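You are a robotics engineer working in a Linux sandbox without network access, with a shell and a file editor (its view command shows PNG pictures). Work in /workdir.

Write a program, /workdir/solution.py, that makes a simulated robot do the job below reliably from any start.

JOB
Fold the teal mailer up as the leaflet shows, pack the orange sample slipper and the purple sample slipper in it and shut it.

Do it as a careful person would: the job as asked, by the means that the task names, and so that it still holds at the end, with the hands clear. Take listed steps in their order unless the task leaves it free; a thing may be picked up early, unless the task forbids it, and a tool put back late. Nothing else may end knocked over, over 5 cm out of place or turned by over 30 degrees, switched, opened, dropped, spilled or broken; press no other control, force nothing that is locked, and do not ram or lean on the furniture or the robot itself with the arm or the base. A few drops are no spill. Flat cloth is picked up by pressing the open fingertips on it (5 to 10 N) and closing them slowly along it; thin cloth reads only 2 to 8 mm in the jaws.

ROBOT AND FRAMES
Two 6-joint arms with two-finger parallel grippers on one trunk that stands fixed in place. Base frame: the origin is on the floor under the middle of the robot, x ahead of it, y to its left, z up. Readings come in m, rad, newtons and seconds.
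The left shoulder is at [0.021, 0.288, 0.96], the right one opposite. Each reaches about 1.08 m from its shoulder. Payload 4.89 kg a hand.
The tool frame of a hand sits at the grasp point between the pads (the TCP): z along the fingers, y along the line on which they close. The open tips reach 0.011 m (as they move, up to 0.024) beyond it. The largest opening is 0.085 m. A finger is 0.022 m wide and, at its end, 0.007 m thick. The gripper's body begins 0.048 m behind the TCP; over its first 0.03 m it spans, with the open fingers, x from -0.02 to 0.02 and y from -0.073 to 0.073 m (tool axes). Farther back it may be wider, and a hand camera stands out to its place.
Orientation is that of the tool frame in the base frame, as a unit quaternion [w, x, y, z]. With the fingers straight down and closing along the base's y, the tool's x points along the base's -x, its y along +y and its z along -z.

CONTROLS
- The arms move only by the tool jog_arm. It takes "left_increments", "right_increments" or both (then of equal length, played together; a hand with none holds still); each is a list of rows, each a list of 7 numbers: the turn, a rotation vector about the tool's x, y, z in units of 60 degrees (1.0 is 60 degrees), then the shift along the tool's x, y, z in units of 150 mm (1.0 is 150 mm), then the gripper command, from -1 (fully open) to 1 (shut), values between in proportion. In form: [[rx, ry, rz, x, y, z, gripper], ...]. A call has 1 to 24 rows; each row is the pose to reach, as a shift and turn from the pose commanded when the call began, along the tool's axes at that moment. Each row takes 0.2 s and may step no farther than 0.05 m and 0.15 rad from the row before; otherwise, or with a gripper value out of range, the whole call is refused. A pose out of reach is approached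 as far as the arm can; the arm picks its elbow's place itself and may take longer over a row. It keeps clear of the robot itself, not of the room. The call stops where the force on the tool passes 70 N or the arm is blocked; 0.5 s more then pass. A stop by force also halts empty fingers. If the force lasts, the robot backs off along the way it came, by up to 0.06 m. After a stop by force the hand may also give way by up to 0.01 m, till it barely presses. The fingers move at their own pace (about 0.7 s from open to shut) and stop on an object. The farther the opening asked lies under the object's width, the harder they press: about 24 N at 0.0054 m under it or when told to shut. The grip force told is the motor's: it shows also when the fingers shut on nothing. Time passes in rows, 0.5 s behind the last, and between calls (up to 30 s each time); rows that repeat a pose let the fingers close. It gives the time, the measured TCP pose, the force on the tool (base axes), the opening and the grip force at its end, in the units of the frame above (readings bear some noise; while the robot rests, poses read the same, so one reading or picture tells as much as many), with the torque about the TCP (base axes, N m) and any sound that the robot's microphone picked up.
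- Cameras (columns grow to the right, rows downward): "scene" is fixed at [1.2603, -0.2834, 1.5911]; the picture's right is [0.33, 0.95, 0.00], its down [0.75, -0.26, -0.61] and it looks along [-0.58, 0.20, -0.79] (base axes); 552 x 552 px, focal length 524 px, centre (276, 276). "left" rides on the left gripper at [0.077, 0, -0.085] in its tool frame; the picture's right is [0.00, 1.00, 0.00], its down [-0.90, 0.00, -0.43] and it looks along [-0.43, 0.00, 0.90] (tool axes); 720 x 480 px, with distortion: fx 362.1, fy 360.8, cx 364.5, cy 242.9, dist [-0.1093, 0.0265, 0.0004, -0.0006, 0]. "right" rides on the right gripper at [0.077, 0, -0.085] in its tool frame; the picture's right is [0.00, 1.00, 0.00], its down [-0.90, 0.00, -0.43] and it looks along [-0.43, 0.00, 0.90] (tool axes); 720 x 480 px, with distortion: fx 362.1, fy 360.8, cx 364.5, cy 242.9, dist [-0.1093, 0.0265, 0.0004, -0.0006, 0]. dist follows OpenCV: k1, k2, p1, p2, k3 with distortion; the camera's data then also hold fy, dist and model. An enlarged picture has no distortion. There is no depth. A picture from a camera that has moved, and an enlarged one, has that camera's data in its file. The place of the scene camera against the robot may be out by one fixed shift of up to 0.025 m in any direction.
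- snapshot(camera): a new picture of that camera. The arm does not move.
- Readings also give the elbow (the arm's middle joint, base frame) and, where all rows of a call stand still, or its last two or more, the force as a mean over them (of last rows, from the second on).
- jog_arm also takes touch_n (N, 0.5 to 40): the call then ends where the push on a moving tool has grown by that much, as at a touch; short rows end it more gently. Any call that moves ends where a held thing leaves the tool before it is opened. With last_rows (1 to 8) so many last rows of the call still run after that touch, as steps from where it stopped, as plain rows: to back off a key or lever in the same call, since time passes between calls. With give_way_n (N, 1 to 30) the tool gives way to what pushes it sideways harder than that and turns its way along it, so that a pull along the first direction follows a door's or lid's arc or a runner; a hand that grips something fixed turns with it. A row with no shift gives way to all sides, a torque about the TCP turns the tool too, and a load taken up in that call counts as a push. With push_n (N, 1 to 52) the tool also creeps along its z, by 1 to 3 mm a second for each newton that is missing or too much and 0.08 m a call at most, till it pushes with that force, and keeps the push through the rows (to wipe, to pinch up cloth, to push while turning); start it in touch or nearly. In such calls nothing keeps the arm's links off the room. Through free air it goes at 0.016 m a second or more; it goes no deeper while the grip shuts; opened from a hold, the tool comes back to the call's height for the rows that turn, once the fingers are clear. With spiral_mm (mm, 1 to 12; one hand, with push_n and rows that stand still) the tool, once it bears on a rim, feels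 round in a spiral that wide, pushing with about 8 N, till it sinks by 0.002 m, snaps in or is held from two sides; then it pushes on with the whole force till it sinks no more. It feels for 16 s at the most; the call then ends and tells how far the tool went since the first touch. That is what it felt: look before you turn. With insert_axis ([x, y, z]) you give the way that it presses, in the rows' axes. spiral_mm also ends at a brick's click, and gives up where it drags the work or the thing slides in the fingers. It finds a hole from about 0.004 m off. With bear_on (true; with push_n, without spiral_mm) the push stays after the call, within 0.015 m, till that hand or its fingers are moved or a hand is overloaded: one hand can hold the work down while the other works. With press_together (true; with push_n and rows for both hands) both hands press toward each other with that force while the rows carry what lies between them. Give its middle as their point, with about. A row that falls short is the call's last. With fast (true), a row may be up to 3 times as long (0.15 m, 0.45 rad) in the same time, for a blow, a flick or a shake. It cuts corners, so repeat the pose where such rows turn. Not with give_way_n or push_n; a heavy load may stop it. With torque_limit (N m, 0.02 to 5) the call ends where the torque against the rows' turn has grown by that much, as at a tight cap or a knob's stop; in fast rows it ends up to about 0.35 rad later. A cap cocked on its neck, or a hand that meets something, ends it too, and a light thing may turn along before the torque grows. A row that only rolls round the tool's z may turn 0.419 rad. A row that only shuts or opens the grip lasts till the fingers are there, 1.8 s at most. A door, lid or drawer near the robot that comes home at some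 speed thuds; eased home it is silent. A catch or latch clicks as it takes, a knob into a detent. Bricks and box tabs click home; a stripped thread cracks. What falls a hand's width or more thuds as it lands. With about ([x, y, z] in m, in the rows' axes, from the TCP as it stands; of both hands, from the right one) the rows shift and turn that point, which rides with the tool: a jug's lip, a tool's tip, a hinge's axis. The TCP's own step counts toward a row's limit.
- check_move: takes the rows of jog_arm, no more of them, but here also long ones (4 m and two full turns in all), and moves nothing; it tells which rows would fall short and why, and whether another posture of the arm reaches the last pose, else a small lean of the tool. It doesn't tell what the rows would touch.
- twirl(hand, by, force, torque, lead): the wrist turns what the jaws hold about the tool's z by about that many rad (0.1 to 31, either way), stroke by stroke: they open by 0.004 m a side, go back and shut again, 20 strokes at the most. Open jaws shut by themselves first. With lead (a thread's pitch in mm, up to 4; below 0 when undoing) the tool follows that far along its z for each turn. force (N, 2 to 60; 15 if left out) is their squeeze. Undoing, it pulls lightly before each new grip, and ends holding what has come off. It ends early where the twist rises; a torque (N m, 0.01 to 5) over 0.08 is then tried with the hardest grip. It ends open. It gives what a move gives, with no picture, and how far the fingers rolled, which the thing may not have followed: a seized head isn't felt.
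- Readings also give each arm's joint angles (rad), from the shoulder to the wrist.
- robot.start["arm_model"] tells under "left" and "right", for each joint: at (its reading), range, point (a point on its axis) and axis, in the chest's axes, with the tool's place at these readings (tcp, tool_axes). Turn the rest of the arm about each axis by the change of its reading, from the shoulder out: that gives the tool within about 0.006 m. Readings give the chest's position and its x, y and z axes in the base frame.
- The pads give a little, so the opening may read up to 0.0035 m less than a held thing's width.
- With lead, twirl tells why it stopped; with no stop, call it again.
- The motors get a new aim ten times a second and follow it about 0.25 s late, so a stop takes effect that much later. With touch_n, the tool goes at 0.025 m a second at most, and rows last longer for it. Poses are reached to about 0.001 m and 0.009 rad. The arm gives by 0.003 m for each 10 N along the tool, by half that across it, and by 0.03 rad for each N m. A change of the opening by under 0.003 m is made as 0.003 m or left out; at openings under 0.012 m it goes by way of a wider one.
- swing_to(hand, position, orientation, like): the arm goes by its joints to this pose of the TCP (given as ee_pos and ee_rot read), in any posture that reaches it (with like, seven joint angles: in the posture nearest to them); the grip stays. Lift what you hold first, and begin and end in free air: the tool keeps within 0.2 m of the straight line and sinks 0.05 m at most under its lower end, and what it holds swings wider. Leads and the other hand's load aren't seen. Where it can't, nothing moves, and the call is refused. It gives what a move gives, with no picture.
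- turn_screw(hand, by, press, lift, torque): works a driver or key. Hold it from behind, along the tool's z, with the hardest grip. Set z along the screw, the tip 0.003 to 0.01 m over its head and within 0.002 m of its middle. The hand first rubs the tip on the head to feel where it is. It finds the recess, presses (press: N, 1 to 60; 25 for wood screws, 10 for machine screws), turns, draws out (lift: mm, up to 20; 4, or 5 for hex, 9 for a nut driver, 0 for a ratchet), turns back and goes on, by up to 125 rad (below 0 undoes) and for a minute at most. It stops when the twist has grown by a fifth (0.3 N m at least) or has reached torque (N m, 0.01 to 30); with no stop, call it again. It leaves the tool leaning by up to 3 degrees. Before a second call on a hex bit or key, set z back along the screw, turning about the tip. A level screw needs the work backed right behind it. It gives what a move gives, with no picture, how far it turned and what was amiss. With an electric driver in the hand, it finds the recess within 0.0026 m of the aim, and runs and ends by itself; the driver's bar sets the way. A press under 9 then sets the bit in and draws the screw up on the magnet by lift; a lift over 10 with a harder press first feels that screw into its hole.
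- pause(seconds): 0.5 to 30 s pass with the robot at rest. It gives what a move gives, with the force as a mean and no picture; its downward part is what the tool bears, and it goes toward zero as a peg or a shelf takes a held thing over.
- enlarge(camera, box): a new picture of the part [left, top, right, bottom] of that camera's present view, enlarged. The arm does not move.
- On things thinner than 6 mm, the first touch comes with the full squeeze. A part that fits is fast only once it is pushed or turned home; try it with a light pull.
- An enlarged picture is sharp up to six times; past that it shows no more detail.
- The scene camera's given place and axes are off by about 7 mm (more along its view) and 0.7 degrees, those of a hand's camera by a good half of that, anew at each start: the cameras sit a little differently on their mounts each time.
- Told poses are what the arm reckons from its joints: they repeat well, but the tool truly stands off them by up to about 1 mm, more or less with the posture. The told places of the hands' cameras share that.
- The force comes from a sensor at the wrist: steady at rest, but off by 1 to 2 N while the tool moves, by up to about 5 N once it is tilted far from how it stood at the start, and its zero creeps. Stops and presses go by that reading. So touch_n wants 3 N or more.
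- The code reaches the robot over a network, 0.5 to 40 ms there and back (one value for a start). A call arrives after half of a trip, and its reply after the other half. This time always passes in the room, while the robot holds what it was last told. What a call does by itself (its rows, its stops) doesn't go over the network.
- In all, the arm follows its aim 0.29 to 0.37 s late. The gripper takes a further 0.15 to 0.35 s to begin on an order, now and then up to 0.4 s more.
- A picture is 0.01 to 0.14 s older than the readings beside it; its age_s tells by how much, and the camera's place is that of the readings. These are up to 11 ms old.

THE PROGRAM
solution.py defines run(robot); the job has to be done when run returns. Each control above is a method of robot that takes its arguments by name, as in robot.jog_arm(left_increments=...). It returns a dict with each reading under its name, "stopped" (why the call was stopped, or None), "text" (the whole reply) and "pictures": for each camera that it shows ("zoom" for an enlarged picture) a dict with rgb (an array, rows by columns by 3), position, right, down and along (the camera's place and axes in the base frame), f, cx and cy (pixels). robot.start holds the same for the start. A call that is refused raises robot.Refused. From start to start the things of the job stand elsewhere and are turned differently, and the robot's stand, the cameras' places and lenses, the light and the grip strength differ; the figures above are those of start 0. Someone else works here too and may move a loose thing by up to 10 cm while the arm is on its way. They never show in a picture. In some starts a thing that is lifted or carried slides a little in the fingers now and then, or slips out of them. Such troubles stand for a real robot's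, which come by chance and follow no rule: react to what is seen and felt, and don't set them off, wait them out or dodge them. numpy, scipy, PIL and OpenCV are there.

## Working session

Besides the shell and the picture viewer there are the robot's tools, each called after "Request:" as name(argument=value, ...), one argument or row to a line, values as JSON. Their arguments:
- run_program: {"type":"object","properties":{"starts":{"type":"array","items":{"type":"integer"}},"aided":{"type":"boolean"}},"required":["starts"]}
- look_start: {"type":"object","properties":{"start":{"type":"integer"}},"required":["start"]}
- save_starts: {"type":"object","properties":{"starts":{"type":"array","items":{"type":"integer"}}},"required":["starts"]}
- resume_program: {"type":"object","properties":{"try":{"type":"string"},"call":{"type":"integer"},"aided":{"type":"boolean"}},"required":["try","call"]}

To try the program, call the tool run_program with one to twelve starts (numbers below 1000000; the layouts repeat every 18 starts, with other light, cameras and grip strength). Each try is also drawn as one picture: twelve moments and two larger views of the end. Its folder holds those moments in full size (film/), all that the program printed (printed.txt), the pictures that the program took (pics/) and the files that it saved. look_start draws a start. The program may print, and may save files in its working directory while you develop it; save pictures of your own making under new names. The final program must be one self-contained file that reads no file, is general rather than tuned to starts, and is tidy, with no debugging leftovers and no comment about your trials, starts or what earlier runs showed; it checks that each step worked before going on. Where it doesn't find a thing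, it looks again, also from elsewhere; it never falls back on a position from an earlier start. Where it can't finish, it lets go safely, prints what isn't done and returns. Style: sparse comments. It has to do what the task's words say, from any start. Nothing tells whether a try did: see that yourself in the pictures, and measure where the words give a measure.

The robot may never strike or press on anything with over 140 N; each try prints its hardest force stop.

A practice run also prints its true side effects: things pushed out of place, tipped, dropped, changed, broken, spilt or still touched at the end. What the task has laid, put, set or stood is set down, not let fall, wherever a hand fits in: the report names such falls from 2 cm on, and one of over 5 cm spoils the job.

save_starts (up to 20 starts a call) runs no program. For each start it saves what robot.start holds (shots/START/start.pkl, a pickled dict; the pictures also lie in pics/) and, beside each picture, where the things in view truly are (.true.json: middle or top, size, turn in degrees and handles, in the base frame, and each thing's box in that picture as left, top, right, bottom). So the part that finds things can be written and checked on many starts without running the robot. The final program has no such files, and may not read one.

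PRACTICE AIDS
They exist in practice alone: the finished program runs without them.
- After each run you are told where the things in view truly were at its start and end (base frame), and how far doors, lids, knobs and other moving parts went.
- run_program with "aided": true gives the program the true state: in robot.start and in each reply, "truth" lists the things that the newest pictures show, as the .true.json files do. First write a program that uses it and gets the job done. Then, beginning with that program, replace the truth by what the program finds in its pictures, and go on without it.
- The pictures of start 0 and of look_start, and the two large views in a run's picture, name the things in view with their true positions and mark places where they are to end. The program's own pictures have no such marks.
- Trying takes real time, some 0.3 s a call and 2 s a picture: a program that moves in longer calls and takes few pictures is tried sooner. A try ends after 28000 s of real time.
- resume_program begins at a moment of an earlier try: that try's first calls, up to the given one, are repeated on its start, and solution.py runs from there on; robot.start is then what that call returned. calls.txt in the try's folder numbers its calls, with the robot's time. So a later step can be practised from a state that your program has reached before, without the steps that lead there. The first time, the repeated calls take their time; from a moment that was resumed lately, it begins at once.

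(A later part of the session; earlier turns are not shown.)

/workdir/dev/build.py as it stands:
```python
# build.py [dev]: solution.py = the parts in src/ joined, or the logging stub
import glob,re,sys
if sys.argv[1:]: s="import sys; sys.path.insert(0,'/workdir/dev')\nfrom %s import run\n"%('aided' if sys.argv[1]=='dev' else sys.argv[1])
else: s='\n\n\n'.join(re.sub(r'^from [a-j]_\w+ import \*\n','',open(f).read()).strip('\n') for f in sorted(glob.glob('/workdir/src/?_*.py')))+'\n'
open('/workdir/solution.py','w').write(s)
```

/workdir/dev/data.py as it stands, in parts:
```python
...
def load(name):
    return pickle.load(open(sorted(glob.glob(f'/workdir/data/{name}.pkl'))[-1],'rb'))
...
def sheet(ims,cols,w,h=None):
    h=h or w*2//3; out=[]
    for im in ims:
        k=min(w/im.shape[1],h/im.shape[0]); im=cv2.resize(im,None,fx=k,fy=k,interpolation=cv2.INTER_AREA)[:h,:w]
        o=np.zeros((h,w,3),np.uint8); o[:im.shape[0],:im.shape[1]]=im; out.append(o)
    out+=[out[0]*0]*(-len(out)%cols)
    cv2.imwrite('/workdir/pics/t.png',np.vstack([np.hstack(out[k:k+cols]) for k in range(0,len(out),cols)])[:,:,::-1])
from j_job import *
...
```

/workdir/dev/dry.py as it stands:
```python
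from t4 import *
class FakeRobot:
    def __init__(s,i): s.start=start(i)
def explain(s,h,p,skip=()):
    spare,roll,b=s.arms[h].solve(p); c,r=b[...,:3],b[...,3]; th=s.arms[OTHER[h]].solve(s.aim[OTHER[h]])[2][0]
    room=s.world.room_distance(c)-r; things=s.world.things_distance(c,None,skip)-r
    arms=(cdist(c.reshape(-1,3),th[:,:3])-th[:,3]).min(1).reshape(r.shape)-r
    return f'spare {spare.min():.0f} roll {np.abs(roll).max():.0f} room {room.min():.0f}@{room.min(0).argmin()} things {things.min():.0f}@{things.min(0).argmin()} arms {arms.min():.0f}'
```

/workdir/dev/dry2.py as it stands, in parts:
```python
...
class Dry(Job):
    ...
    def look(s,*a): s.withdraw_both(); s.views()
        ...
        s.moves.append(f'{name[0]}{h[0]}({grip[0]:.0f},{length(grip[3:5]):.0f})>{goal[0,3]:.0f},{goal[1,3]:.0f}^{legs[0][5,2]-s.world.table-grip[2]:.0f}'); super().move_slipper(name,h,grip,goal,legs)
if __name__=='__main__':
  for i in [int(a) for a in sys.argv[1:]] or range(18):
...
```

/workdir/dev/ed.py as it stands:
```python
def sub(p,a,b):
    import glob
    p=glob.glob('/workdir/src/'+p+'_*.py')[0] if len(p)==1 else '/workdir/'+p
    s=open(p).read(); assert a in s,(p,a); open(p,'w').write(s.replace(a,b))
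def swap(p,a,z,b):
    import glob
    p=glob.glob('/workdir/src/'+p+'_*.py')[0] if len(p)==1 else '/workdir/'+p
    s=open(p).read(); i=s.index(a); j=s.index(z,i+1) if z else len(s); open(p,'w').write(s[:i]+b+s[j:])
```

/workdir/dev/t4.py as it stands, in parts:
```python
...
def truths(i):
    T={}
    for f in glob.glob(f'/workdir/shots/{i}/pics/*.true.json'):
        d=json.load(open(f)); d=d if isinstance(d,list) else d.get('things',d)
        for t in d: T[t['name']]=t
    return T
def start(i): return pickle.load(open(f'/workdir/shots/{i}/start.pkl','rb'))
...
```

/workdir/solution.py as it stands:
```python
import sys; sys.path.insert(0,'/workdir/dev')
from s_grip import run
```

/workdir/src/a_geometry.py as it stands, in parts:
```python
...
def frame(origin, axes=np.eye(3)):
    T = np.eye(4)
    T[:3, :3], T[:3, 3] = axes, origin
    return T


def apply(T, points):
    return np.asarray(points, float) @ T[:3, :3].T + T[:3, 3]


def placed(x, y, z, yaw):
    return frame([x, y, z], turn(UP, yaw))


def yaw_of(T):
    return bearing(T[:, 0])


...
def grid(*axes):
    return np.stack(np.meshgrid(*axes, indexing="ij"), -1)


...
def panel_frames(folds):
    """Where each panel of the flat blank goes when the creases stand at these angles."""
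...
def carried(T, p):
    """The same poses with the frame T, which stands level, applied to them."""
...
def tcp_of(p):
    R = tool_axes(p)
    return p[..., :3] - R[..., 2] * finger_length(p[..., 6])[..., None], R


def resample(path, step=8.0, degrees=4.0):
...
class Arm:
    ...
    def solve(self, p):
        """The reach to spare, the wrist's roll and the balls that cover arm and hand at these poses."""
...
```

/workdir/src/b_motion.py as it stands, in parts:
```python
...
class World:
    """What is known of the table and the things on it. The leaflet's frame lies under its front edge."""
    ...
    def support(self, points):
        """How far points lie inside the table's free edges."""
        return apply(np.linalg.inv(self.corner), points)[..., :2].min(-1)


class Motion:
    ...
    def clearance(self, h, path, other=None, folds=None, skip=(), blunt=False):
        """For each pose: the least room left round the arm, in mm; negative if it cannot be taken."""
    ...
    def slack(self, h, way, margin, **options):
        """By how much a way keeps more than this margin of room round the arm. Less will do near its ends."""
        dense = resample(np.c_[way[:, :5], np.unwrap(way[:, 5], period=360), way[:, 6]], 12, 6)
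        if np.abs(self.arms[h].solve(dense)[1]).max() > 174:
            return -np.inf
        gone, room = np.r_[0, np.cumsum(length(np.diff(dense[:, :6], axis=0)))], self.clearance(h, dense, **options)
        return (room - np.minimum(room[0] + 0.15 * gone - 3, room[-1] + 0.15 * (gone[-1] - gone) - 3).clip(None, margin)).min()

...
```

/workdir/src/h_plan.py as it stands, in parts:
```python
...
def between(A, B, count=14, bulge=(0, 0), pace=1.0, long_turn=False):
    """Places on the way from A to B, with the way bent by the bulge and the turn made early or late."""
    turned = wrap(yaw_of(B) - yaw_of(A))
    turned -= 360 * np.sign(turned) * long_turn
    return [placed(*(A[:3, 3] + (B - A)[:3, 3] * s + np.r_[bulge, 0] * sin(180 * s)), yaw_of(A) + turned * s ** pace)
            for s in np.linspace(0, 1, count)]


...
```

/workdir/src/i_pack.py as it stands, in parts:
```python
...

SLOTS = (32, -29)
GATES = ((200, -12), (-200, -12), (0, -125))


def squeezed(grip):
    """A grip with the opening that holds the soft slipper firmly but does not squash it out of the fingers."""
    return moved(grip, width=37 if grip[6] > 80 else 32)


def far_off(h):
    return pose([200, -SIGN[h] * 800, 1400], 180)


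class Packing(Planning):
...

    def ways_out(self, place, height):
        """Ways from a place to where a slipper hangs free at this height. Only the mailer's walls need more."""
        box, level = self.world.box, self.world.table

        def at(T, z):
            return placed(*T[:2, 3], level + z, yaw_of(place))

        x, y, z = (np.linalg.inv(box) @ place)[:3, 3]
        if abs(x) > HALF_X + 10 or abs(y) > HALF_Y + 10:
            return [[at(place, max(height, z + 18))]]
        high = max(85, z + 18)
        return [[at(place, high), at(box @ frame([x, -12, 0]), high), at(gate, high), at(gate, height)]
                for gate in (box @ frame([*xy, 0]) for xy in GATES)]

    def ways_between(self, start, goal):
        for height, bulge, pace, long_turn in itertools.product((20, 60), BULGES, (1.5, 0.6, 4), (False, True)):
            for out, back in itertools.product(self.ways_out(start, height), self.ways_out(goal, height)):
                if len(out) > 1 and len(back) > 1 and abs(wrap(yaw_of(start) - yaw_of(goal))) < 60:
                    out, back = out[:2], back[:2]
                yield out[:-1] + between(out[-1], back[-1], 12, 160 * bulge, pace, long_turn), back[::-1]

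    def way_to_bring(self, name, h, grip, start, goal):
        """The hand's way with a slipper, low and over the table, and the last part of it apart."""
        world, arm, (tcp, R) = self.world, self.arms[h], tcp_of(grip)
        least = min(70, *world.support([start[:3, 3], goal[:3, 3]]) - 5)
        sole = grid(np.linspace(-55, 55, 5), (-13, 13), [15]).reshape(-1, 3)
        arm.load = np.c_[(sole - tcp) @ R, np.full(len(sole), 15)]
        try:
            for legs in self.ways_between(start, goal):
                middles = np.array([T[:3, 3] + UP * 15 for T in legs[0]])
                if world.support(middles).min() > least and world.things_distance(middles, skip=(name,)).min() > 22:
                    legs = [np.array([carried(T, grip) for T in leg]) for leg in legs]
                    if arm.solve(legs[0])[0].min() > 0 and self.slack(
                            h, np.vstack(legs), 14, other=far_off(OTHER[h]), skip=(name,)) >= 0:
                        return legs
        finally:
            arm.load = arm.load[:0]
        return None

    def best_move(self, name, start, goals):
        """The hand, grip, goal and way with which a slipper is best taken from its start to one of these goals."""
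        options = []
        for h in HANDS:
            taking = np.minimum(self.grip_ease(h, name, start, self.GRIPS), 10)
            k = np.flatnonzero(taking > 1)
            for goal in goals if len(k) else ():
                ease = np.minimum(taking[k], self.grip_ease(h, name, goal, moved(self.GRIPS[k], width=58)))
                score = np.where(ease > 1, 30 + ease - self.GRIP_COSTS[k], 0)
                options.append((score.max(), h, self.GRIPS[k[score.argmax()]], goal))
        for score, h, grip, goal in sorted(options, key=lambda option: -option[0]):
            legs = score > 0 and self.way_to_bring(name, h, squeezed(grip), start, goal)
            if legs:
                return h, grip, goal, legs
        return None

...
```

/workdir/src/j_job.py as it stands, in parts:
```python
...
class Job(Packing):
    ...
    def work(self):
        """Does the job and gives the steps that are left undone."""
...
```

```bash
cd /workdir; kill -- -$(cat /tmp/bash_jobs.1000/b1aaf9c16388/pid); cat > dev/t9.py <<'E'
# state at the start of packing for all layouts -> dev/packstate.pkl, top views
from dry2 import *
import copy
class P(Dry):
    def pack_next(s): raise SystemError
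out={}
for i in range(18):
    R=FakeRobot(i); R.Refused=KeyError; b=P(R); b.i=i; b.calls=b.t=b.pics=0; b.notes={}; b.moves=[]; t=time.time()
    try: b.work()
    except SystemError: pass
    print(i,*b.moves,round(time.time()-t),b.notes,flush=True)
    out[i]=(b.world.__dict__,b.aim)
pickle.dump(out,open('packstate.pkl','wb'))
E
cat > dev/top.py <<'E'
from dry2 import *
def draw(i,W,paths=(),S=0.33):
    im=np.full((int(1000*S),int(1300*S),3),255,np.uint8)
    px=lambda p:np.c_[(650-np.atleast_2d(p)[:,1])*S,(1200-np.atleast_2d(p)[:,0])*S].astype(np.int32)
    cv2.fillPoly(im,[px(apply(W.corner,[[0,0,0],[1500,0,0],[1500,770,0],[0,770,0]]))],(225,235,240))
    cv2.polylines(im,[px(apply(W.leaflet,[[-210,0,0],[210,0,0],[210,140,0],[-210,140,0]]))],1,(0,0,0))
    for n,T in panel_frames(W.folds).items(): cv2.polylines(im,[px(apply(W.box@T,np.c_[PANELS[n][3],np.zeros(len(PANELS[n][3]))]))],1,(130,130,0))
    for n,T in W.slippers.items(): cv2.fillPoly(im,[px(apply(T,[[-69,-22,0],[40,-27,0],[69,0,0],[40,27,0],[-69,22,0]]))],(0,140,255) if n=='orange' else (160,0,130))
    for n,t in truths(i).items():
        if not any(k in n for k in ('mailer','slipper')) and 'size' in t and max(t['size'])<0.4:
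            c=np.array(t.get('centre',t.get('top')))*1000; cv2.circle(im,tuple(px(c)[0].tolist()),int(max(t['size'][:2])*500*S),(150,150,255),1)
    for y in (420,-420): cv2.circle(im,tuple(px([60,y])[0].tolist()),int(880*S),(200,200,200),1)
    for p in paths: cv2.polylines(im,[px(p)],0,(0,0,255))
    cv2.putText(im,str(i),(5,20),0,0.6,(0,0,0),2); return cv2.copyMakeBorder(im,0,2,0,2,0)
if __name__=='__main__':
    D=pickle.load(open('packstate.pkl','rb')); ims=[]
    for i in [int(a) for a in sys.argv[1:]]:
        W=World(); W.__dict__.update(D[i][0]); ims.append(draw(i,W))
    cv2.imwrite('/workdir/pics/t.png',np.vstack([np.hstack(ims[k:k+3]) for k in range(0,len(ims),3)]))
E
cd dev; OMP_NUM_THREADS=1 timeout 560 python3 t9.py && python3 top.py 0 1 2 3 5 6 8 9 7
```

```text
0 ol(31,10)>321,97^20 Cr>471,-99,-100 6 {}
1 or(31,10)>682,79^20 Cr>476,-206,-110 Cr>494,-189,-80 7 {}
2 ol(31,10)>290,42^20 Cl>513,3,-90 6 {}
3 ol(31,22)>295,280^20 Cr>445,5,-90 7 {}
4 ol(31,10)>321,4^20 Cl>498,2,-90 5 {}
5 ol(31,10)>384,26^20 Cl>524,27,-90 6 {}
6 ol(31,10)>628,317^20 Cr>524,12,-90 7 {}
7 ol(31,10)>329,65^20 Cr>519,-70,-100 7 {}
8 ol(31,14)>689,204^20 Cr>502,-53,-90 7 {}
9 ol(31,14)>340,395^20 Cl>508,53,-90 8 {}
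10 Cl>508,16,-90 5 {}
11 ol(31,10)>376,216^20 Cr>477,-46,-100 5 {}
12 ol(31,10)>379,337^20 Cl>517,13,-90 6 {}
13 ol(31,10)>355,4^20 Cr>500,10,-90 5 {}
14 ol(-15,10)>333,343^20 Cl>493,89,-90 6 {}
15 ol(31,10)>362,386^20 Cl>486,104,-90 8 {}
16 ol(31,10)>303,155^20 Cr>508,-75,-100 7 {}
17 ol(31,10)>387,298^20 Cr>477,-2,-90 8 {}
```

View /workdir/pics/t.png

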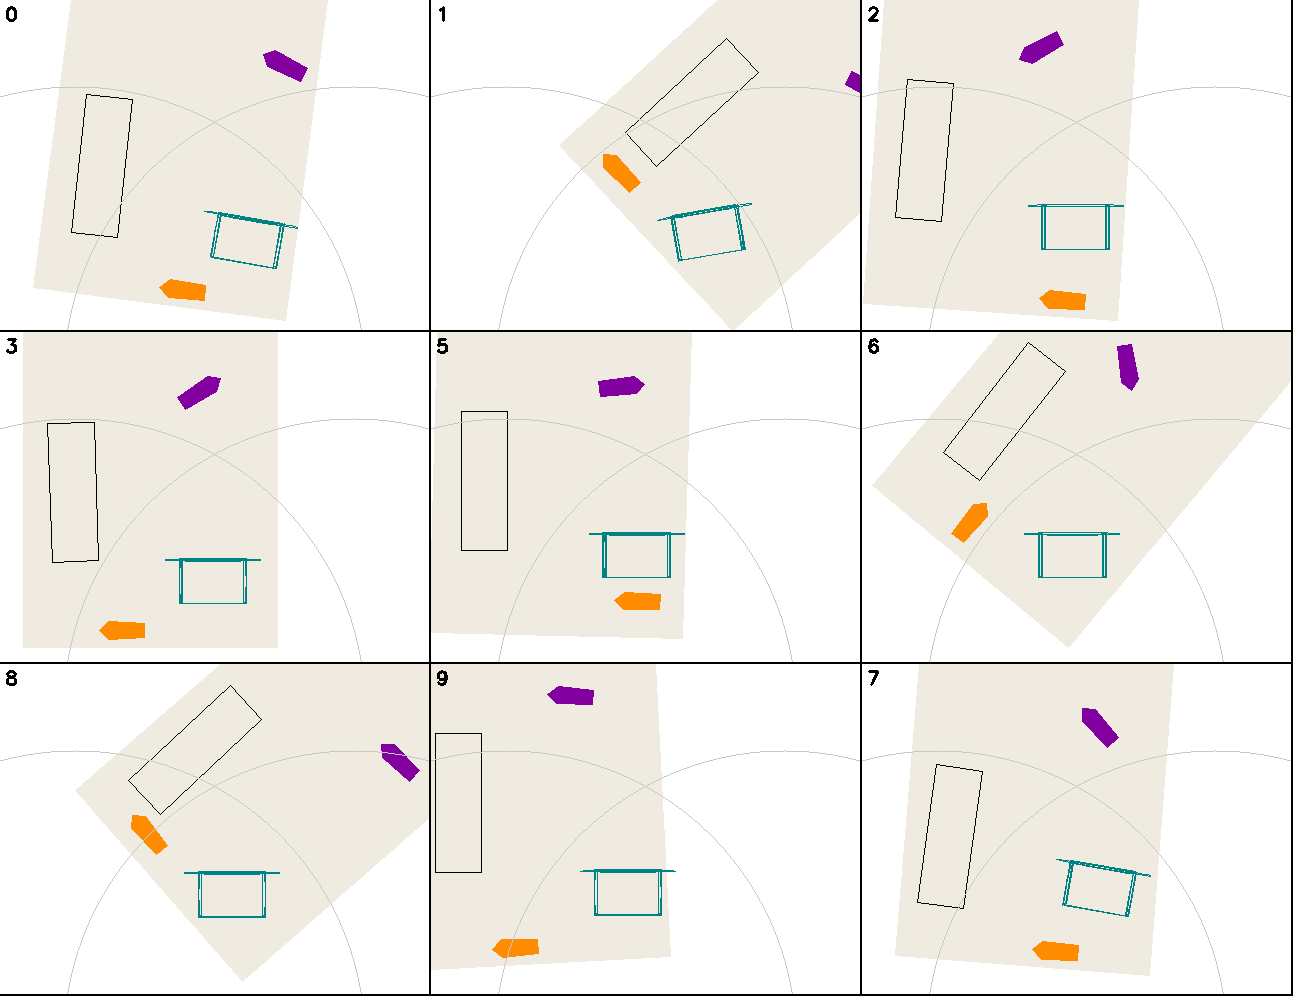

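```bash
cd /workdir && cat > dev/a.py <<'E'
from ed import *
sub('i','GATES = ((200, -12), (-200, -12), (0, -125))','''GATES = [[(0, -125)], [(195, -12)], [(-195, -12)]] + [
    [(sx * 195, -12), (sx * x, 0), (sx * x, 125)] for x in (240, 275) for sx in (1, -1)]''')
swap('i','    def ways_out(','    def best_move(','''    def ways_out(self, place, height):
        """Ways from a place to where a slipper hangs free at this height. Only the mailer's walls need more."""
        box, level = self.world.box, self.world.table
        x, y, z = (np.linalg.inv(box) @ place)[:3, 3]

        def at(xy, rise):
            return placed(*apply(box, [*xy, 0])[:2], level + rise, yaw_of(place))

        if abs(x) > HALF_X + 10 or abs(y) > HALF_Y + 10:
            return [[at((x, y), max(height, z + 18))]]
        high = max(85, z + 18)
        over = [at((x, y), high), at((x, -12), high)]
        return [over + [at(gate[0], high)] + [at(xy, height) for xy in gate] for gate in GATES]

    def way_to_bring(self, name, h, grip, start, goal):
        """The hand's way with a slipper, low and over the table, and apart from that its way into the mailer."""
        world, arm = self.world, self.arms[h]
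        least = min(65, *world.support([start[:3, 3], goal[:3, 3]]) - 5)

        def poses(places):
            return np.array([carried(T, grip) for T in places])

        def free(places):
            sole = np.array([apply(T, SOLE) for T in places])
            return (world.support(sole.mean(1)).min() > least and arm.solve(poses(places))[0].min() > 0
                    and self.clearance(h, poses(places[1:-1:2] or places), far_off(OTHER[h]), skip=(name,)).min() > -3
                    and self.slack(h, poses(places), 14, other=far_off(OTHER[h]), skip=(name,)) >= 0)

        for height in (20, 60):
            outs, backs = (list(filter(free, self.ways_out(T, height))) for T in (start, goal))
            for bulge, pace, out, back in itertools.product(BULGES[:13], (1.5, 0.6), outs, backs):
                if len(out) > 1 and len(back) > 1 and not bulge.any():
                    out, back = out[:2], back[:2]
                places = between(out[-1], back[-1], 12, 160 * bulge, pace)
                if np.abs(np.diff(arm.solve(poses(places))[1])).max() > 180:
                    places = between(out[-1], back[-1], 12, 160 * bulge, pace, True)
                if free(places):
                    return poses(out[:-1] + places), poses(back[::-1])
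        return None

    @contextlib.contextmanager
    def loaded(self, h, grip):
        (tcp, R), arm = tcp_of(grip), self.arms[h]
        arm.load = np.c_[(SOLE - tcp) @ R, np.full(len(SOLE), 15)]
        yield
        arm.load = arm.load[:0]

''')
sub('i','''            legs = score > 0 and self.way_to_bring(name, h, squeezed(grip), start, goal)
''','''            with self.loaded(h, squeezed(grip)):
                legs = score > 0 and self.way_to_bring(name, h, squeezed(grip), start, goal)
''')
sub('i','''SLOTS = (32, -29)
''','''SLOTS = (32, -29)
SOLE = grid(np.linspace(-55, 55, 5), (-13, 13), [15]).reshape(-1, 3)
''')
E
cat > dev/t10.py <<'E'
# packing only, from the saved states
from top import *
D=pickle.load(open('packstate.pkl','rb')); ims=[]
class P(Dry):
    def move_slipper(s,name,h,grip,goal,legs): s.paths.append(np.vstack(legs)); super().move_slipper(name,h,grip,goal,legs)
for i in [int(a) for a in sys.argv[1:]] or range(18):
    R=FakeRobot(i); R.Refused=KeyError; b=P(R); b.i=i; b.calls=b.t=b.pics=0; b.notes={}; b.moves=[]; b.paths=[]; t=time.time()
    b.world.__dict__.update(D[i][0]); b.aim=D[i][1]
    try:
        for k in range(6):
            if not all(map(b.world.packed,SLIPPERS)): b.pack_next(); b.look()
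    except Trouble as e: b.moves.append(repr(e))
    print(i,*b.moves,round(time.time()-t),b.notes or '',flush=True); ims.append(draw(i,b.world,b.paths,0.25))
while len(ims)%6: ims.append(ims[0]*0)
cv2.imwrite('/workdir/pics/t.png',np.vstack([np.hstack(ims[k:k+6]) for k in range(0,len(ims),6)]))
E
cd dev && python3 a.py && OMP_NUM_THREADS=1 timeout 570 python3 t10.py
```

```text
0 or(31,22)>505,-93^20 pr(31,41)>803,-148^20 pl(31,14)>441,-106^20 4 
1 or(31,10)>713,-219^60 or(31,22)>524,-172^20 Trouble('the purple slipper cannot be reached') 29 
2 or(31,22)>545,15^20 pl(31,61)>808,159^20 pr(31,14)>484,-9^60 2 
3 ol(31,22)>477,17^20 pr(31,51)>775,130^20 pr(31,22)>416,17^20 4 
4 ol(31,22)>530,14^60 pl(31,14)>469,-10^20 1 
5 ol(31,22)>556,15^20 Trouble('the purple slipper cannot be reached') 9 
6 ol(31,22)>556,24^20 Trouble('the purple slipper cannot be reached') 10 
7 ol(31,22)>549,-87^20 pr(-15,20)>796,-122^20 pr(31,22)>489,-77^60 3 {'take<move_slipper r spare': 0}
8 ol(31,14)>646,207^20 or(31,22)>534,-41^60 Trouble('the purple slipper cannot be reached') 20 
9 ol(31,22)>540,65^20 Trouble('the purple slipper cannot be reached') 13 
10 ol(31,22)>540,4^20 Trouble('the purple slipper cannot be reached') 17 
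11 ol(31,22)>510,-39^20 pl(31,14)>446,-52^20 0 
12 ol(31,22)>549,25^20 pl(31,22)>488,25^60 1 {'take<move_slipper l spare': -1, 'move_slipper<move_slipper l spare': -2}
13 ol(31,22)>532,-2^20 pl(31,22)>471,-2^20 0 {'take<move_slipper l spare': -2, 'move_slipper<move_slipper l spare': 0}
14 ol(31,22)>525,101^20 pl(31,22)>464,77^20 0 
15 ol(31,22)>518,116^20 Trouble('the purple slipper cannot be reached') 19 
16 or(31,22)>541,-69^20 pl(31,22)>477,-82^20 1 
17 ol(31,22)>509,10^20 pl(31,51)>777,-92^20 pl(31,22)>448,-14^20 2 
```

```bash
cd /workdir && cat > dev/t11.py <<'E'
from top import *
import collections,i_pack
D=pickle.load(open('packstate.pkl','rb'))
class P(Dry):
    def way_to_bring(s,name,h,grip,start,goal):
        r=super().way_to_bring(name,h,grip,start,goal)
        if r is None:
            k=(name,h,'box' if goal[2,3]>741 else 'park',round(yaw_of(goal)) if goal[2,3]>741 else 0)
            s.cnt[k]+=1
            if s.cnt[k]==1:
                print(' ',k,grip[[0,3,4,5]],start[:2,3],goal[:2,3])
                for w in s.ways_out(goal,20)[3:] or [between(frame(UP*20)@start,frame(UP*20)@goal,12)]:
                    sup=s.world.support([T[:3,3] for T in w]).min()
                    if sup>30: print('     sup %.0f'%sup,explain(s,h,resample(np.array([carried(T,grip) for T in w]),20,1e9),(name,)))
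        return r
for i in [int(a) for a in sys.argv[1:]] or range(18):
    R=FakeRobot(i); R.Refused=KeyError; b=P(R); b.i=i; b.calls=b.t=b.pics=0; b.notes={}; b.moves=[]; b.cnt=collections.Counter()
    b.world.__dict__.update(D[i][0]); b.aim=D[i][1]
    try:
        for k in range(6):
            if not all(map(b.world.packed,SLIPPERS)): b.pack_next(); b.look()
    except Trouble as e: b.moves.append(repr(e))
    print(i,*b.moves,dict(b.cnt),flush=True)
E
cd dev && OMP_NUM_THREADS=1 timeout 570 python3 t11.py 5 6 8 10 | sed 's/ arms.*//'
```

```text
  ('purple', 'left', 'box', -90) [ 31.  10.   0. 270.] [806.8 134.6] [494.8  38.9]
     sup 156 spare 244 roll 35 room 82@73 things -3@17
     sup 156 spare 228 roll 35 room 56@43 things 8@42
  ('purple', 'left', 'box', 90) [31. 10.  0. 90.] [806.8 134.6] [494.8  14.9]
     sup 132 spare 192 roll 23 room 45@67 things 8@42
     sup 132 spare 189 roll 23 room 21@67 things 8@42
  ('purple', 'right', 'box', -90) [ 31.  10.   0. 270.] [806.8 134.6] [494.8  38.9]
     sup 156 spare 76 roll 43 room 78@74 things -20@66
     sup 156 spare 51 roll 45 room 56@43 things -21@66
  ('purple', 'right', 'box', 90) [31. 10.  0. 90.] [806.8 134.6] [494.8  14.9]
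     sup 132 spare -44 roll 51 room 53@57 things -9@64
     sup 132 spare -72 roll 52 room 48@57 things -2@64
5 ol(31,22)>556,15^20 Trouble('the purple slipper cannot be reached') {('purple', 'left', 'box', -90): 27, ('purple', 'left', 'box', 90): 23, ('purple', 'right', 'box', -90): 9, ('purple', 'right', 'box', 90): 4}
  ('purple', 'right', 'box', -90) [ 31.  10.   0. 270.] [ 824.1 -198. ] [495.3  24.3]
     sup 72 spare 86 roll 42 room 80@44 things -20@66
     sup 49 spare 61 roll 44 room 77@74 things -21@66
  ('purple', 'right', 'box', 90) [31. 10.  0. 90.] [ 824.1 -198. ] [495.3   0.3]
     sup 72 spare -33 roll 50 room 54@74 things -8@64
     sup 49 spare -61 roll 51 room 50@57 things 0@64
  ('purple', 'left', 'box', -90) [ 31.  10.   0. 270.] [ 774.1 -117.4] [495.3  24.3]
     sup 72 spare 251 roll 36 room 80@44 things -3@17
     sup 49 spare 235 roll 36 room 80@48 things 8@42
6 ol(31,22)>556,24^20 Trouble('the purple slipper cannot be reached') {('purple', 'right', 'box', -90): 38, ('purple', 'right', 'box', 90): 38, ('purple', 'left', 'box', -90): 1}
  ('orange', 'left', 'box', 90) [ 31.    2.6  22.2 110. ] [688.8 203.7] [533.9 -65.3]
     sup 62 spare 105 roll 71 room 19@74 things -47@67
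     sup 39 spare 76 roll 72 room 12@74 things -46@66
  ('orange', 'left', 'park', 0) [31. 10. 10. 90.] [688.8 203.7] [688.8 203.7]
     sup 80 spare 164 roll 179 room -24@39 things 20@43
  ('orange', 'right', 'box', 90) [ 31.   -4.3  41.  110. ] [666.3 184. ] [533.9 -65.3]
     sup 62 spare 30 roll 18 room 62@70 things 3@43
     sup 39 spare 16 roll 23 room 62@70 things 3@43
  ('orange', 'left', 'box', -90) [ 31.    2.6 -22.2 250. ] [646.5 206.5] [533.9 -41.3]
     sup 62 spare 35 roll 35 room 3@74 things -8@65
     sup 39 spare 5 roll 36 room 2@74 things 1@65
  ('purple', 'right', 'box', -90) [ 31.  10.   0. 270.] [ 908. -556.] [472.9 -41.3]
     sup 62 spare 164 roll 21 room 82@73 things 8@42
     sup 39 spare 164 roll 21 room 82@73 things 8@42
  ('purple', 'right', 'box', 90) [31. 10.  0. 90.] [ 908. -556.] [472.9 -65.3]
     sup 62 spare 212 roll 34 room 82@73 things -3@1
     sup 39 spare 198 roll 34 room 82@73 things 8@42
8 ol(31,14)>646,207^20 or(31,22)>534,-41^60 Trouble('the purple slipper cannot be reached') {('orange', 'left', 'box', 90): 5, ('orange', 'left', 'park', 0): 2, ('orange', 'right', 'box', 90): 3, ('orange', 'left', 'box', -90): 2, ('purple', 'right', 'box', -90): 61, ('purple', 'right', 'box', 90): 61}
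  ('purple', 'right', 'box', -90) [ 31.  10.   0. 270.] [ 900. -351.] [479.5  28. ]
     sup 99 spare 95 roll 43 room 66@48 things -21@66
     sup 77 spare 69 roll 45 room 66@50 things -21@66
  ('purple', 'right', 'box', 90) [31. 10.  0. 90.] [ 900. -351.] [479.5   4. ]
     sup 99 spare -26 roll 51 room 46@74 things -8@64
     sup 77 spare -54 roll 52 room 44@57 things 0@64
  ('purple', 'left', 'box', -90) [ 31.  10. -10.  90.] [ 818.  -189.7] [479.5  28. ]
     sup 99 spare 191 roll 170 room 66@48 things -13@39
     sup 77 spare 173 roll 173 room 66@50 things -13@39
  ('purple', 'left', 'box', 90) [ 31.   12.8  -6.  110. ] [ 818.  -189.7] [479.5   4. ]
     sup 99 spare 206 roll 42 room 58@41 things -3@42
     sup 77 spare 204 roll 42 room 66@45 things -3@42
10 ol(31,22)>540,4^20 Trouble('the purple slipper cannot be reached') {('purple', 'right', 'box', -90): 61, ('purple', 'right', 'box', 90): 61, ('purple', 'left', 'box', -90): 1, ('purple', 'left', 'box', 90): 1}
```

```bash
cd /workdir && cat > dev/a.py <<'E'
from ed import *
swap('i','GATES = ','\n\ndef squeezed','''GATES = [[(0, -130)], [(195, -26)], [(-195, -26)]] + [
    [(sx * 195, -26), (sx * x, 5), (sx * x, 135)] for x in (240, 270) for sx in (1, -1)]
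''')
sub('i','at((x, -12), high)','at((x, -26), high)')
sub('i','min(65,','min(45,')
sub('i','poses(places), 14, other','poses(places), 10, other')
E
cd dev && python3 a.py && OMP_NUM_THREADS=1 timeout 570 python3 t10.py
```

```text
0 or(31,22)>505,-93^20 pr(-15,20)>825,-211^20 pr(31,10)>445,-82^60 1 
1 or(31,10)>692,-197^20 or(31,22)>528,-195^20 pr(31,10)>464,-182^20 19 
2 or(31,22)>545,15^20 pl(31,32)>808,159^20 pl(31,10)>484,15^60 2 
3 ol(31,22)>477,17^20 pr(31,51)>805,130^20 pl(31,10)>416,17^60 2 
4 ol(31,22)>530,14^20 pl(31,14)>469,-10^20 1 
5 ol(31,22)>556,15^20 pl(31,51)>807,135^20 pl(31,10)>495,39^20 2 
6 ol(31,22)>556,24^20 pr(30,40)>824,-198^20 pr(31,10)>495,24^60 2 
7 ol(31,22)>549,-87^20 pr(-15,20)>796,-122^20 pr(31,22)>489,-77^60 4 {'take<move_slipper r spare': 0}
8 ol(31,14)>666,184^60 ol(31,22)>534,-65^60 pr(31,10)>473,-41^20 7 
9 ol(31,22)>540,65^20 pl(31,41)>854,332^20 pl(31,10)>479,65^20 1 
10 ol(31,22)>540,4^20 pr(31,10)>479,28^60 1 
11 ol(31,22)>510,-39^20 pl(31,14)>446,-52^20 0 
12 ol(31,22)>549,25^20 pl(31,22)>488,25^20 2 {'take<move_slipper l spare': -1}
13 ol(31,22)>532,-2^20 pl(31,22)>471,-2^20 0 {'take<move_slipper l spare': -2, 'move_slipper<move_slipper l spare': 0}
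14 ol(31,22)>525,101^20 pl(31,22)>464,77^20 0 
15 ol(31,22)>518,116^20 pl(-15,20)>853,323^20 pl(31,10)>457,92^20 1 
16 or(31,22)>541,-69^20 pl(31,22)>477,-82^20 1 {'move_slipper<move_slipper l room': -1}
17 ol(31,22)>509,10^20 pl(31,51)>777,-92^20 pr(31,10)>448,10^60 2 
```

```bash
cd /workdir && cat > dev/a.py <<'E'
from ed import *
swap('i','        for height in (20, 60):','''        return None

    @context''','''        outs, backs = (list(filter(free, self.ways_out(T, height))) for T in (start, goal))
        for bulge, pace, out, back in itertools.product(BULGES[:13], (1.5, 0.6), outs, backs):
            if len(out) > 1 and len(back) > 1 and not bulge.any():
                out, back = out[:2], back[:2]
            places = between(out[-1], back[-1], 12, 160 * bulge, pace)
            if np.abs(np.diff(arm.solve(poses(places))[1])).max() > 180:
                places = between(out[-1], back[-1], 12, 160 * bulge, pace, True)
            if free(places):
                return poses(out[:-1] + places), poses(back[::-1])
''')
sub('i','def way_to_bring(self, name, h, grip, start, goal):','def way_to_bring(self, name, h, grip, start, goal, height):')
sub('i','''        for score, h, grip, goal in sorted(options, key=lambda option: -option[0]):
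''','''        options.sort(key=lambda option: -option[0])
        for height, (score, h, grip, goal) in itertools.product((20, 42, 62), options):
''')
sub('i','squeezed(grip), start, goal)','squeezed(grip), start, goal, height)')
E
cd dev && python3 a.py && OMP_NUM_THREADS=1 timeout 570 python3 t10.py | grep -v '^[0-9]* \([a-z]*([-0-9,]*)>[-0-9,]*^20 \)*[0-9] $'; cd ..; python3 dev/build.py dev
```

```text
1 or(31,10)>692,-197^20 or(31,22)>528,-195^20 pr(31,10)>464,-182^20 27 
3 ol(31,22)>477,17^20 pr(31,51)>805,130^20 pl(31,10)>416,-7^20 2 {'move_slipper<move_slipper l room': -2}
7 ol(31,22)>549,-87^20 pr(-15,20)>796,-122^20 pr(31,22)>489,-77^62 5 {'take<move_slipper r spare': 0}
8 ol(31,14)>666,184^62 or(31,32)>534,-65^20 pr(31,10)>473,-41^20 9 
10 ol(31,22)>540,4^20 pr(31,10)>479,28^62 1 
12 ol(31,22)>549,25^20 pl(31,22)>488,25^20 1 {'take<move_slipper l spare': -1}
13 ol(31,22)>532,-2^20 pl(31,22)>471,-2^20 0 {'take<move_slipper l spare': -2, 'move_slipper<move_slipper l spare': 0}
16 or(31,22)>541,-69^20 pl(31,22)>477,-82^20 0 {'move_slipper<move_slipper l room': -1}
17 ol(31,22)>509,10^20 pl(31,51)>777,-92^20 pr(31,10)>448,-14^20 1 {'move_slipper<move_slipper r spare': -3}
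```

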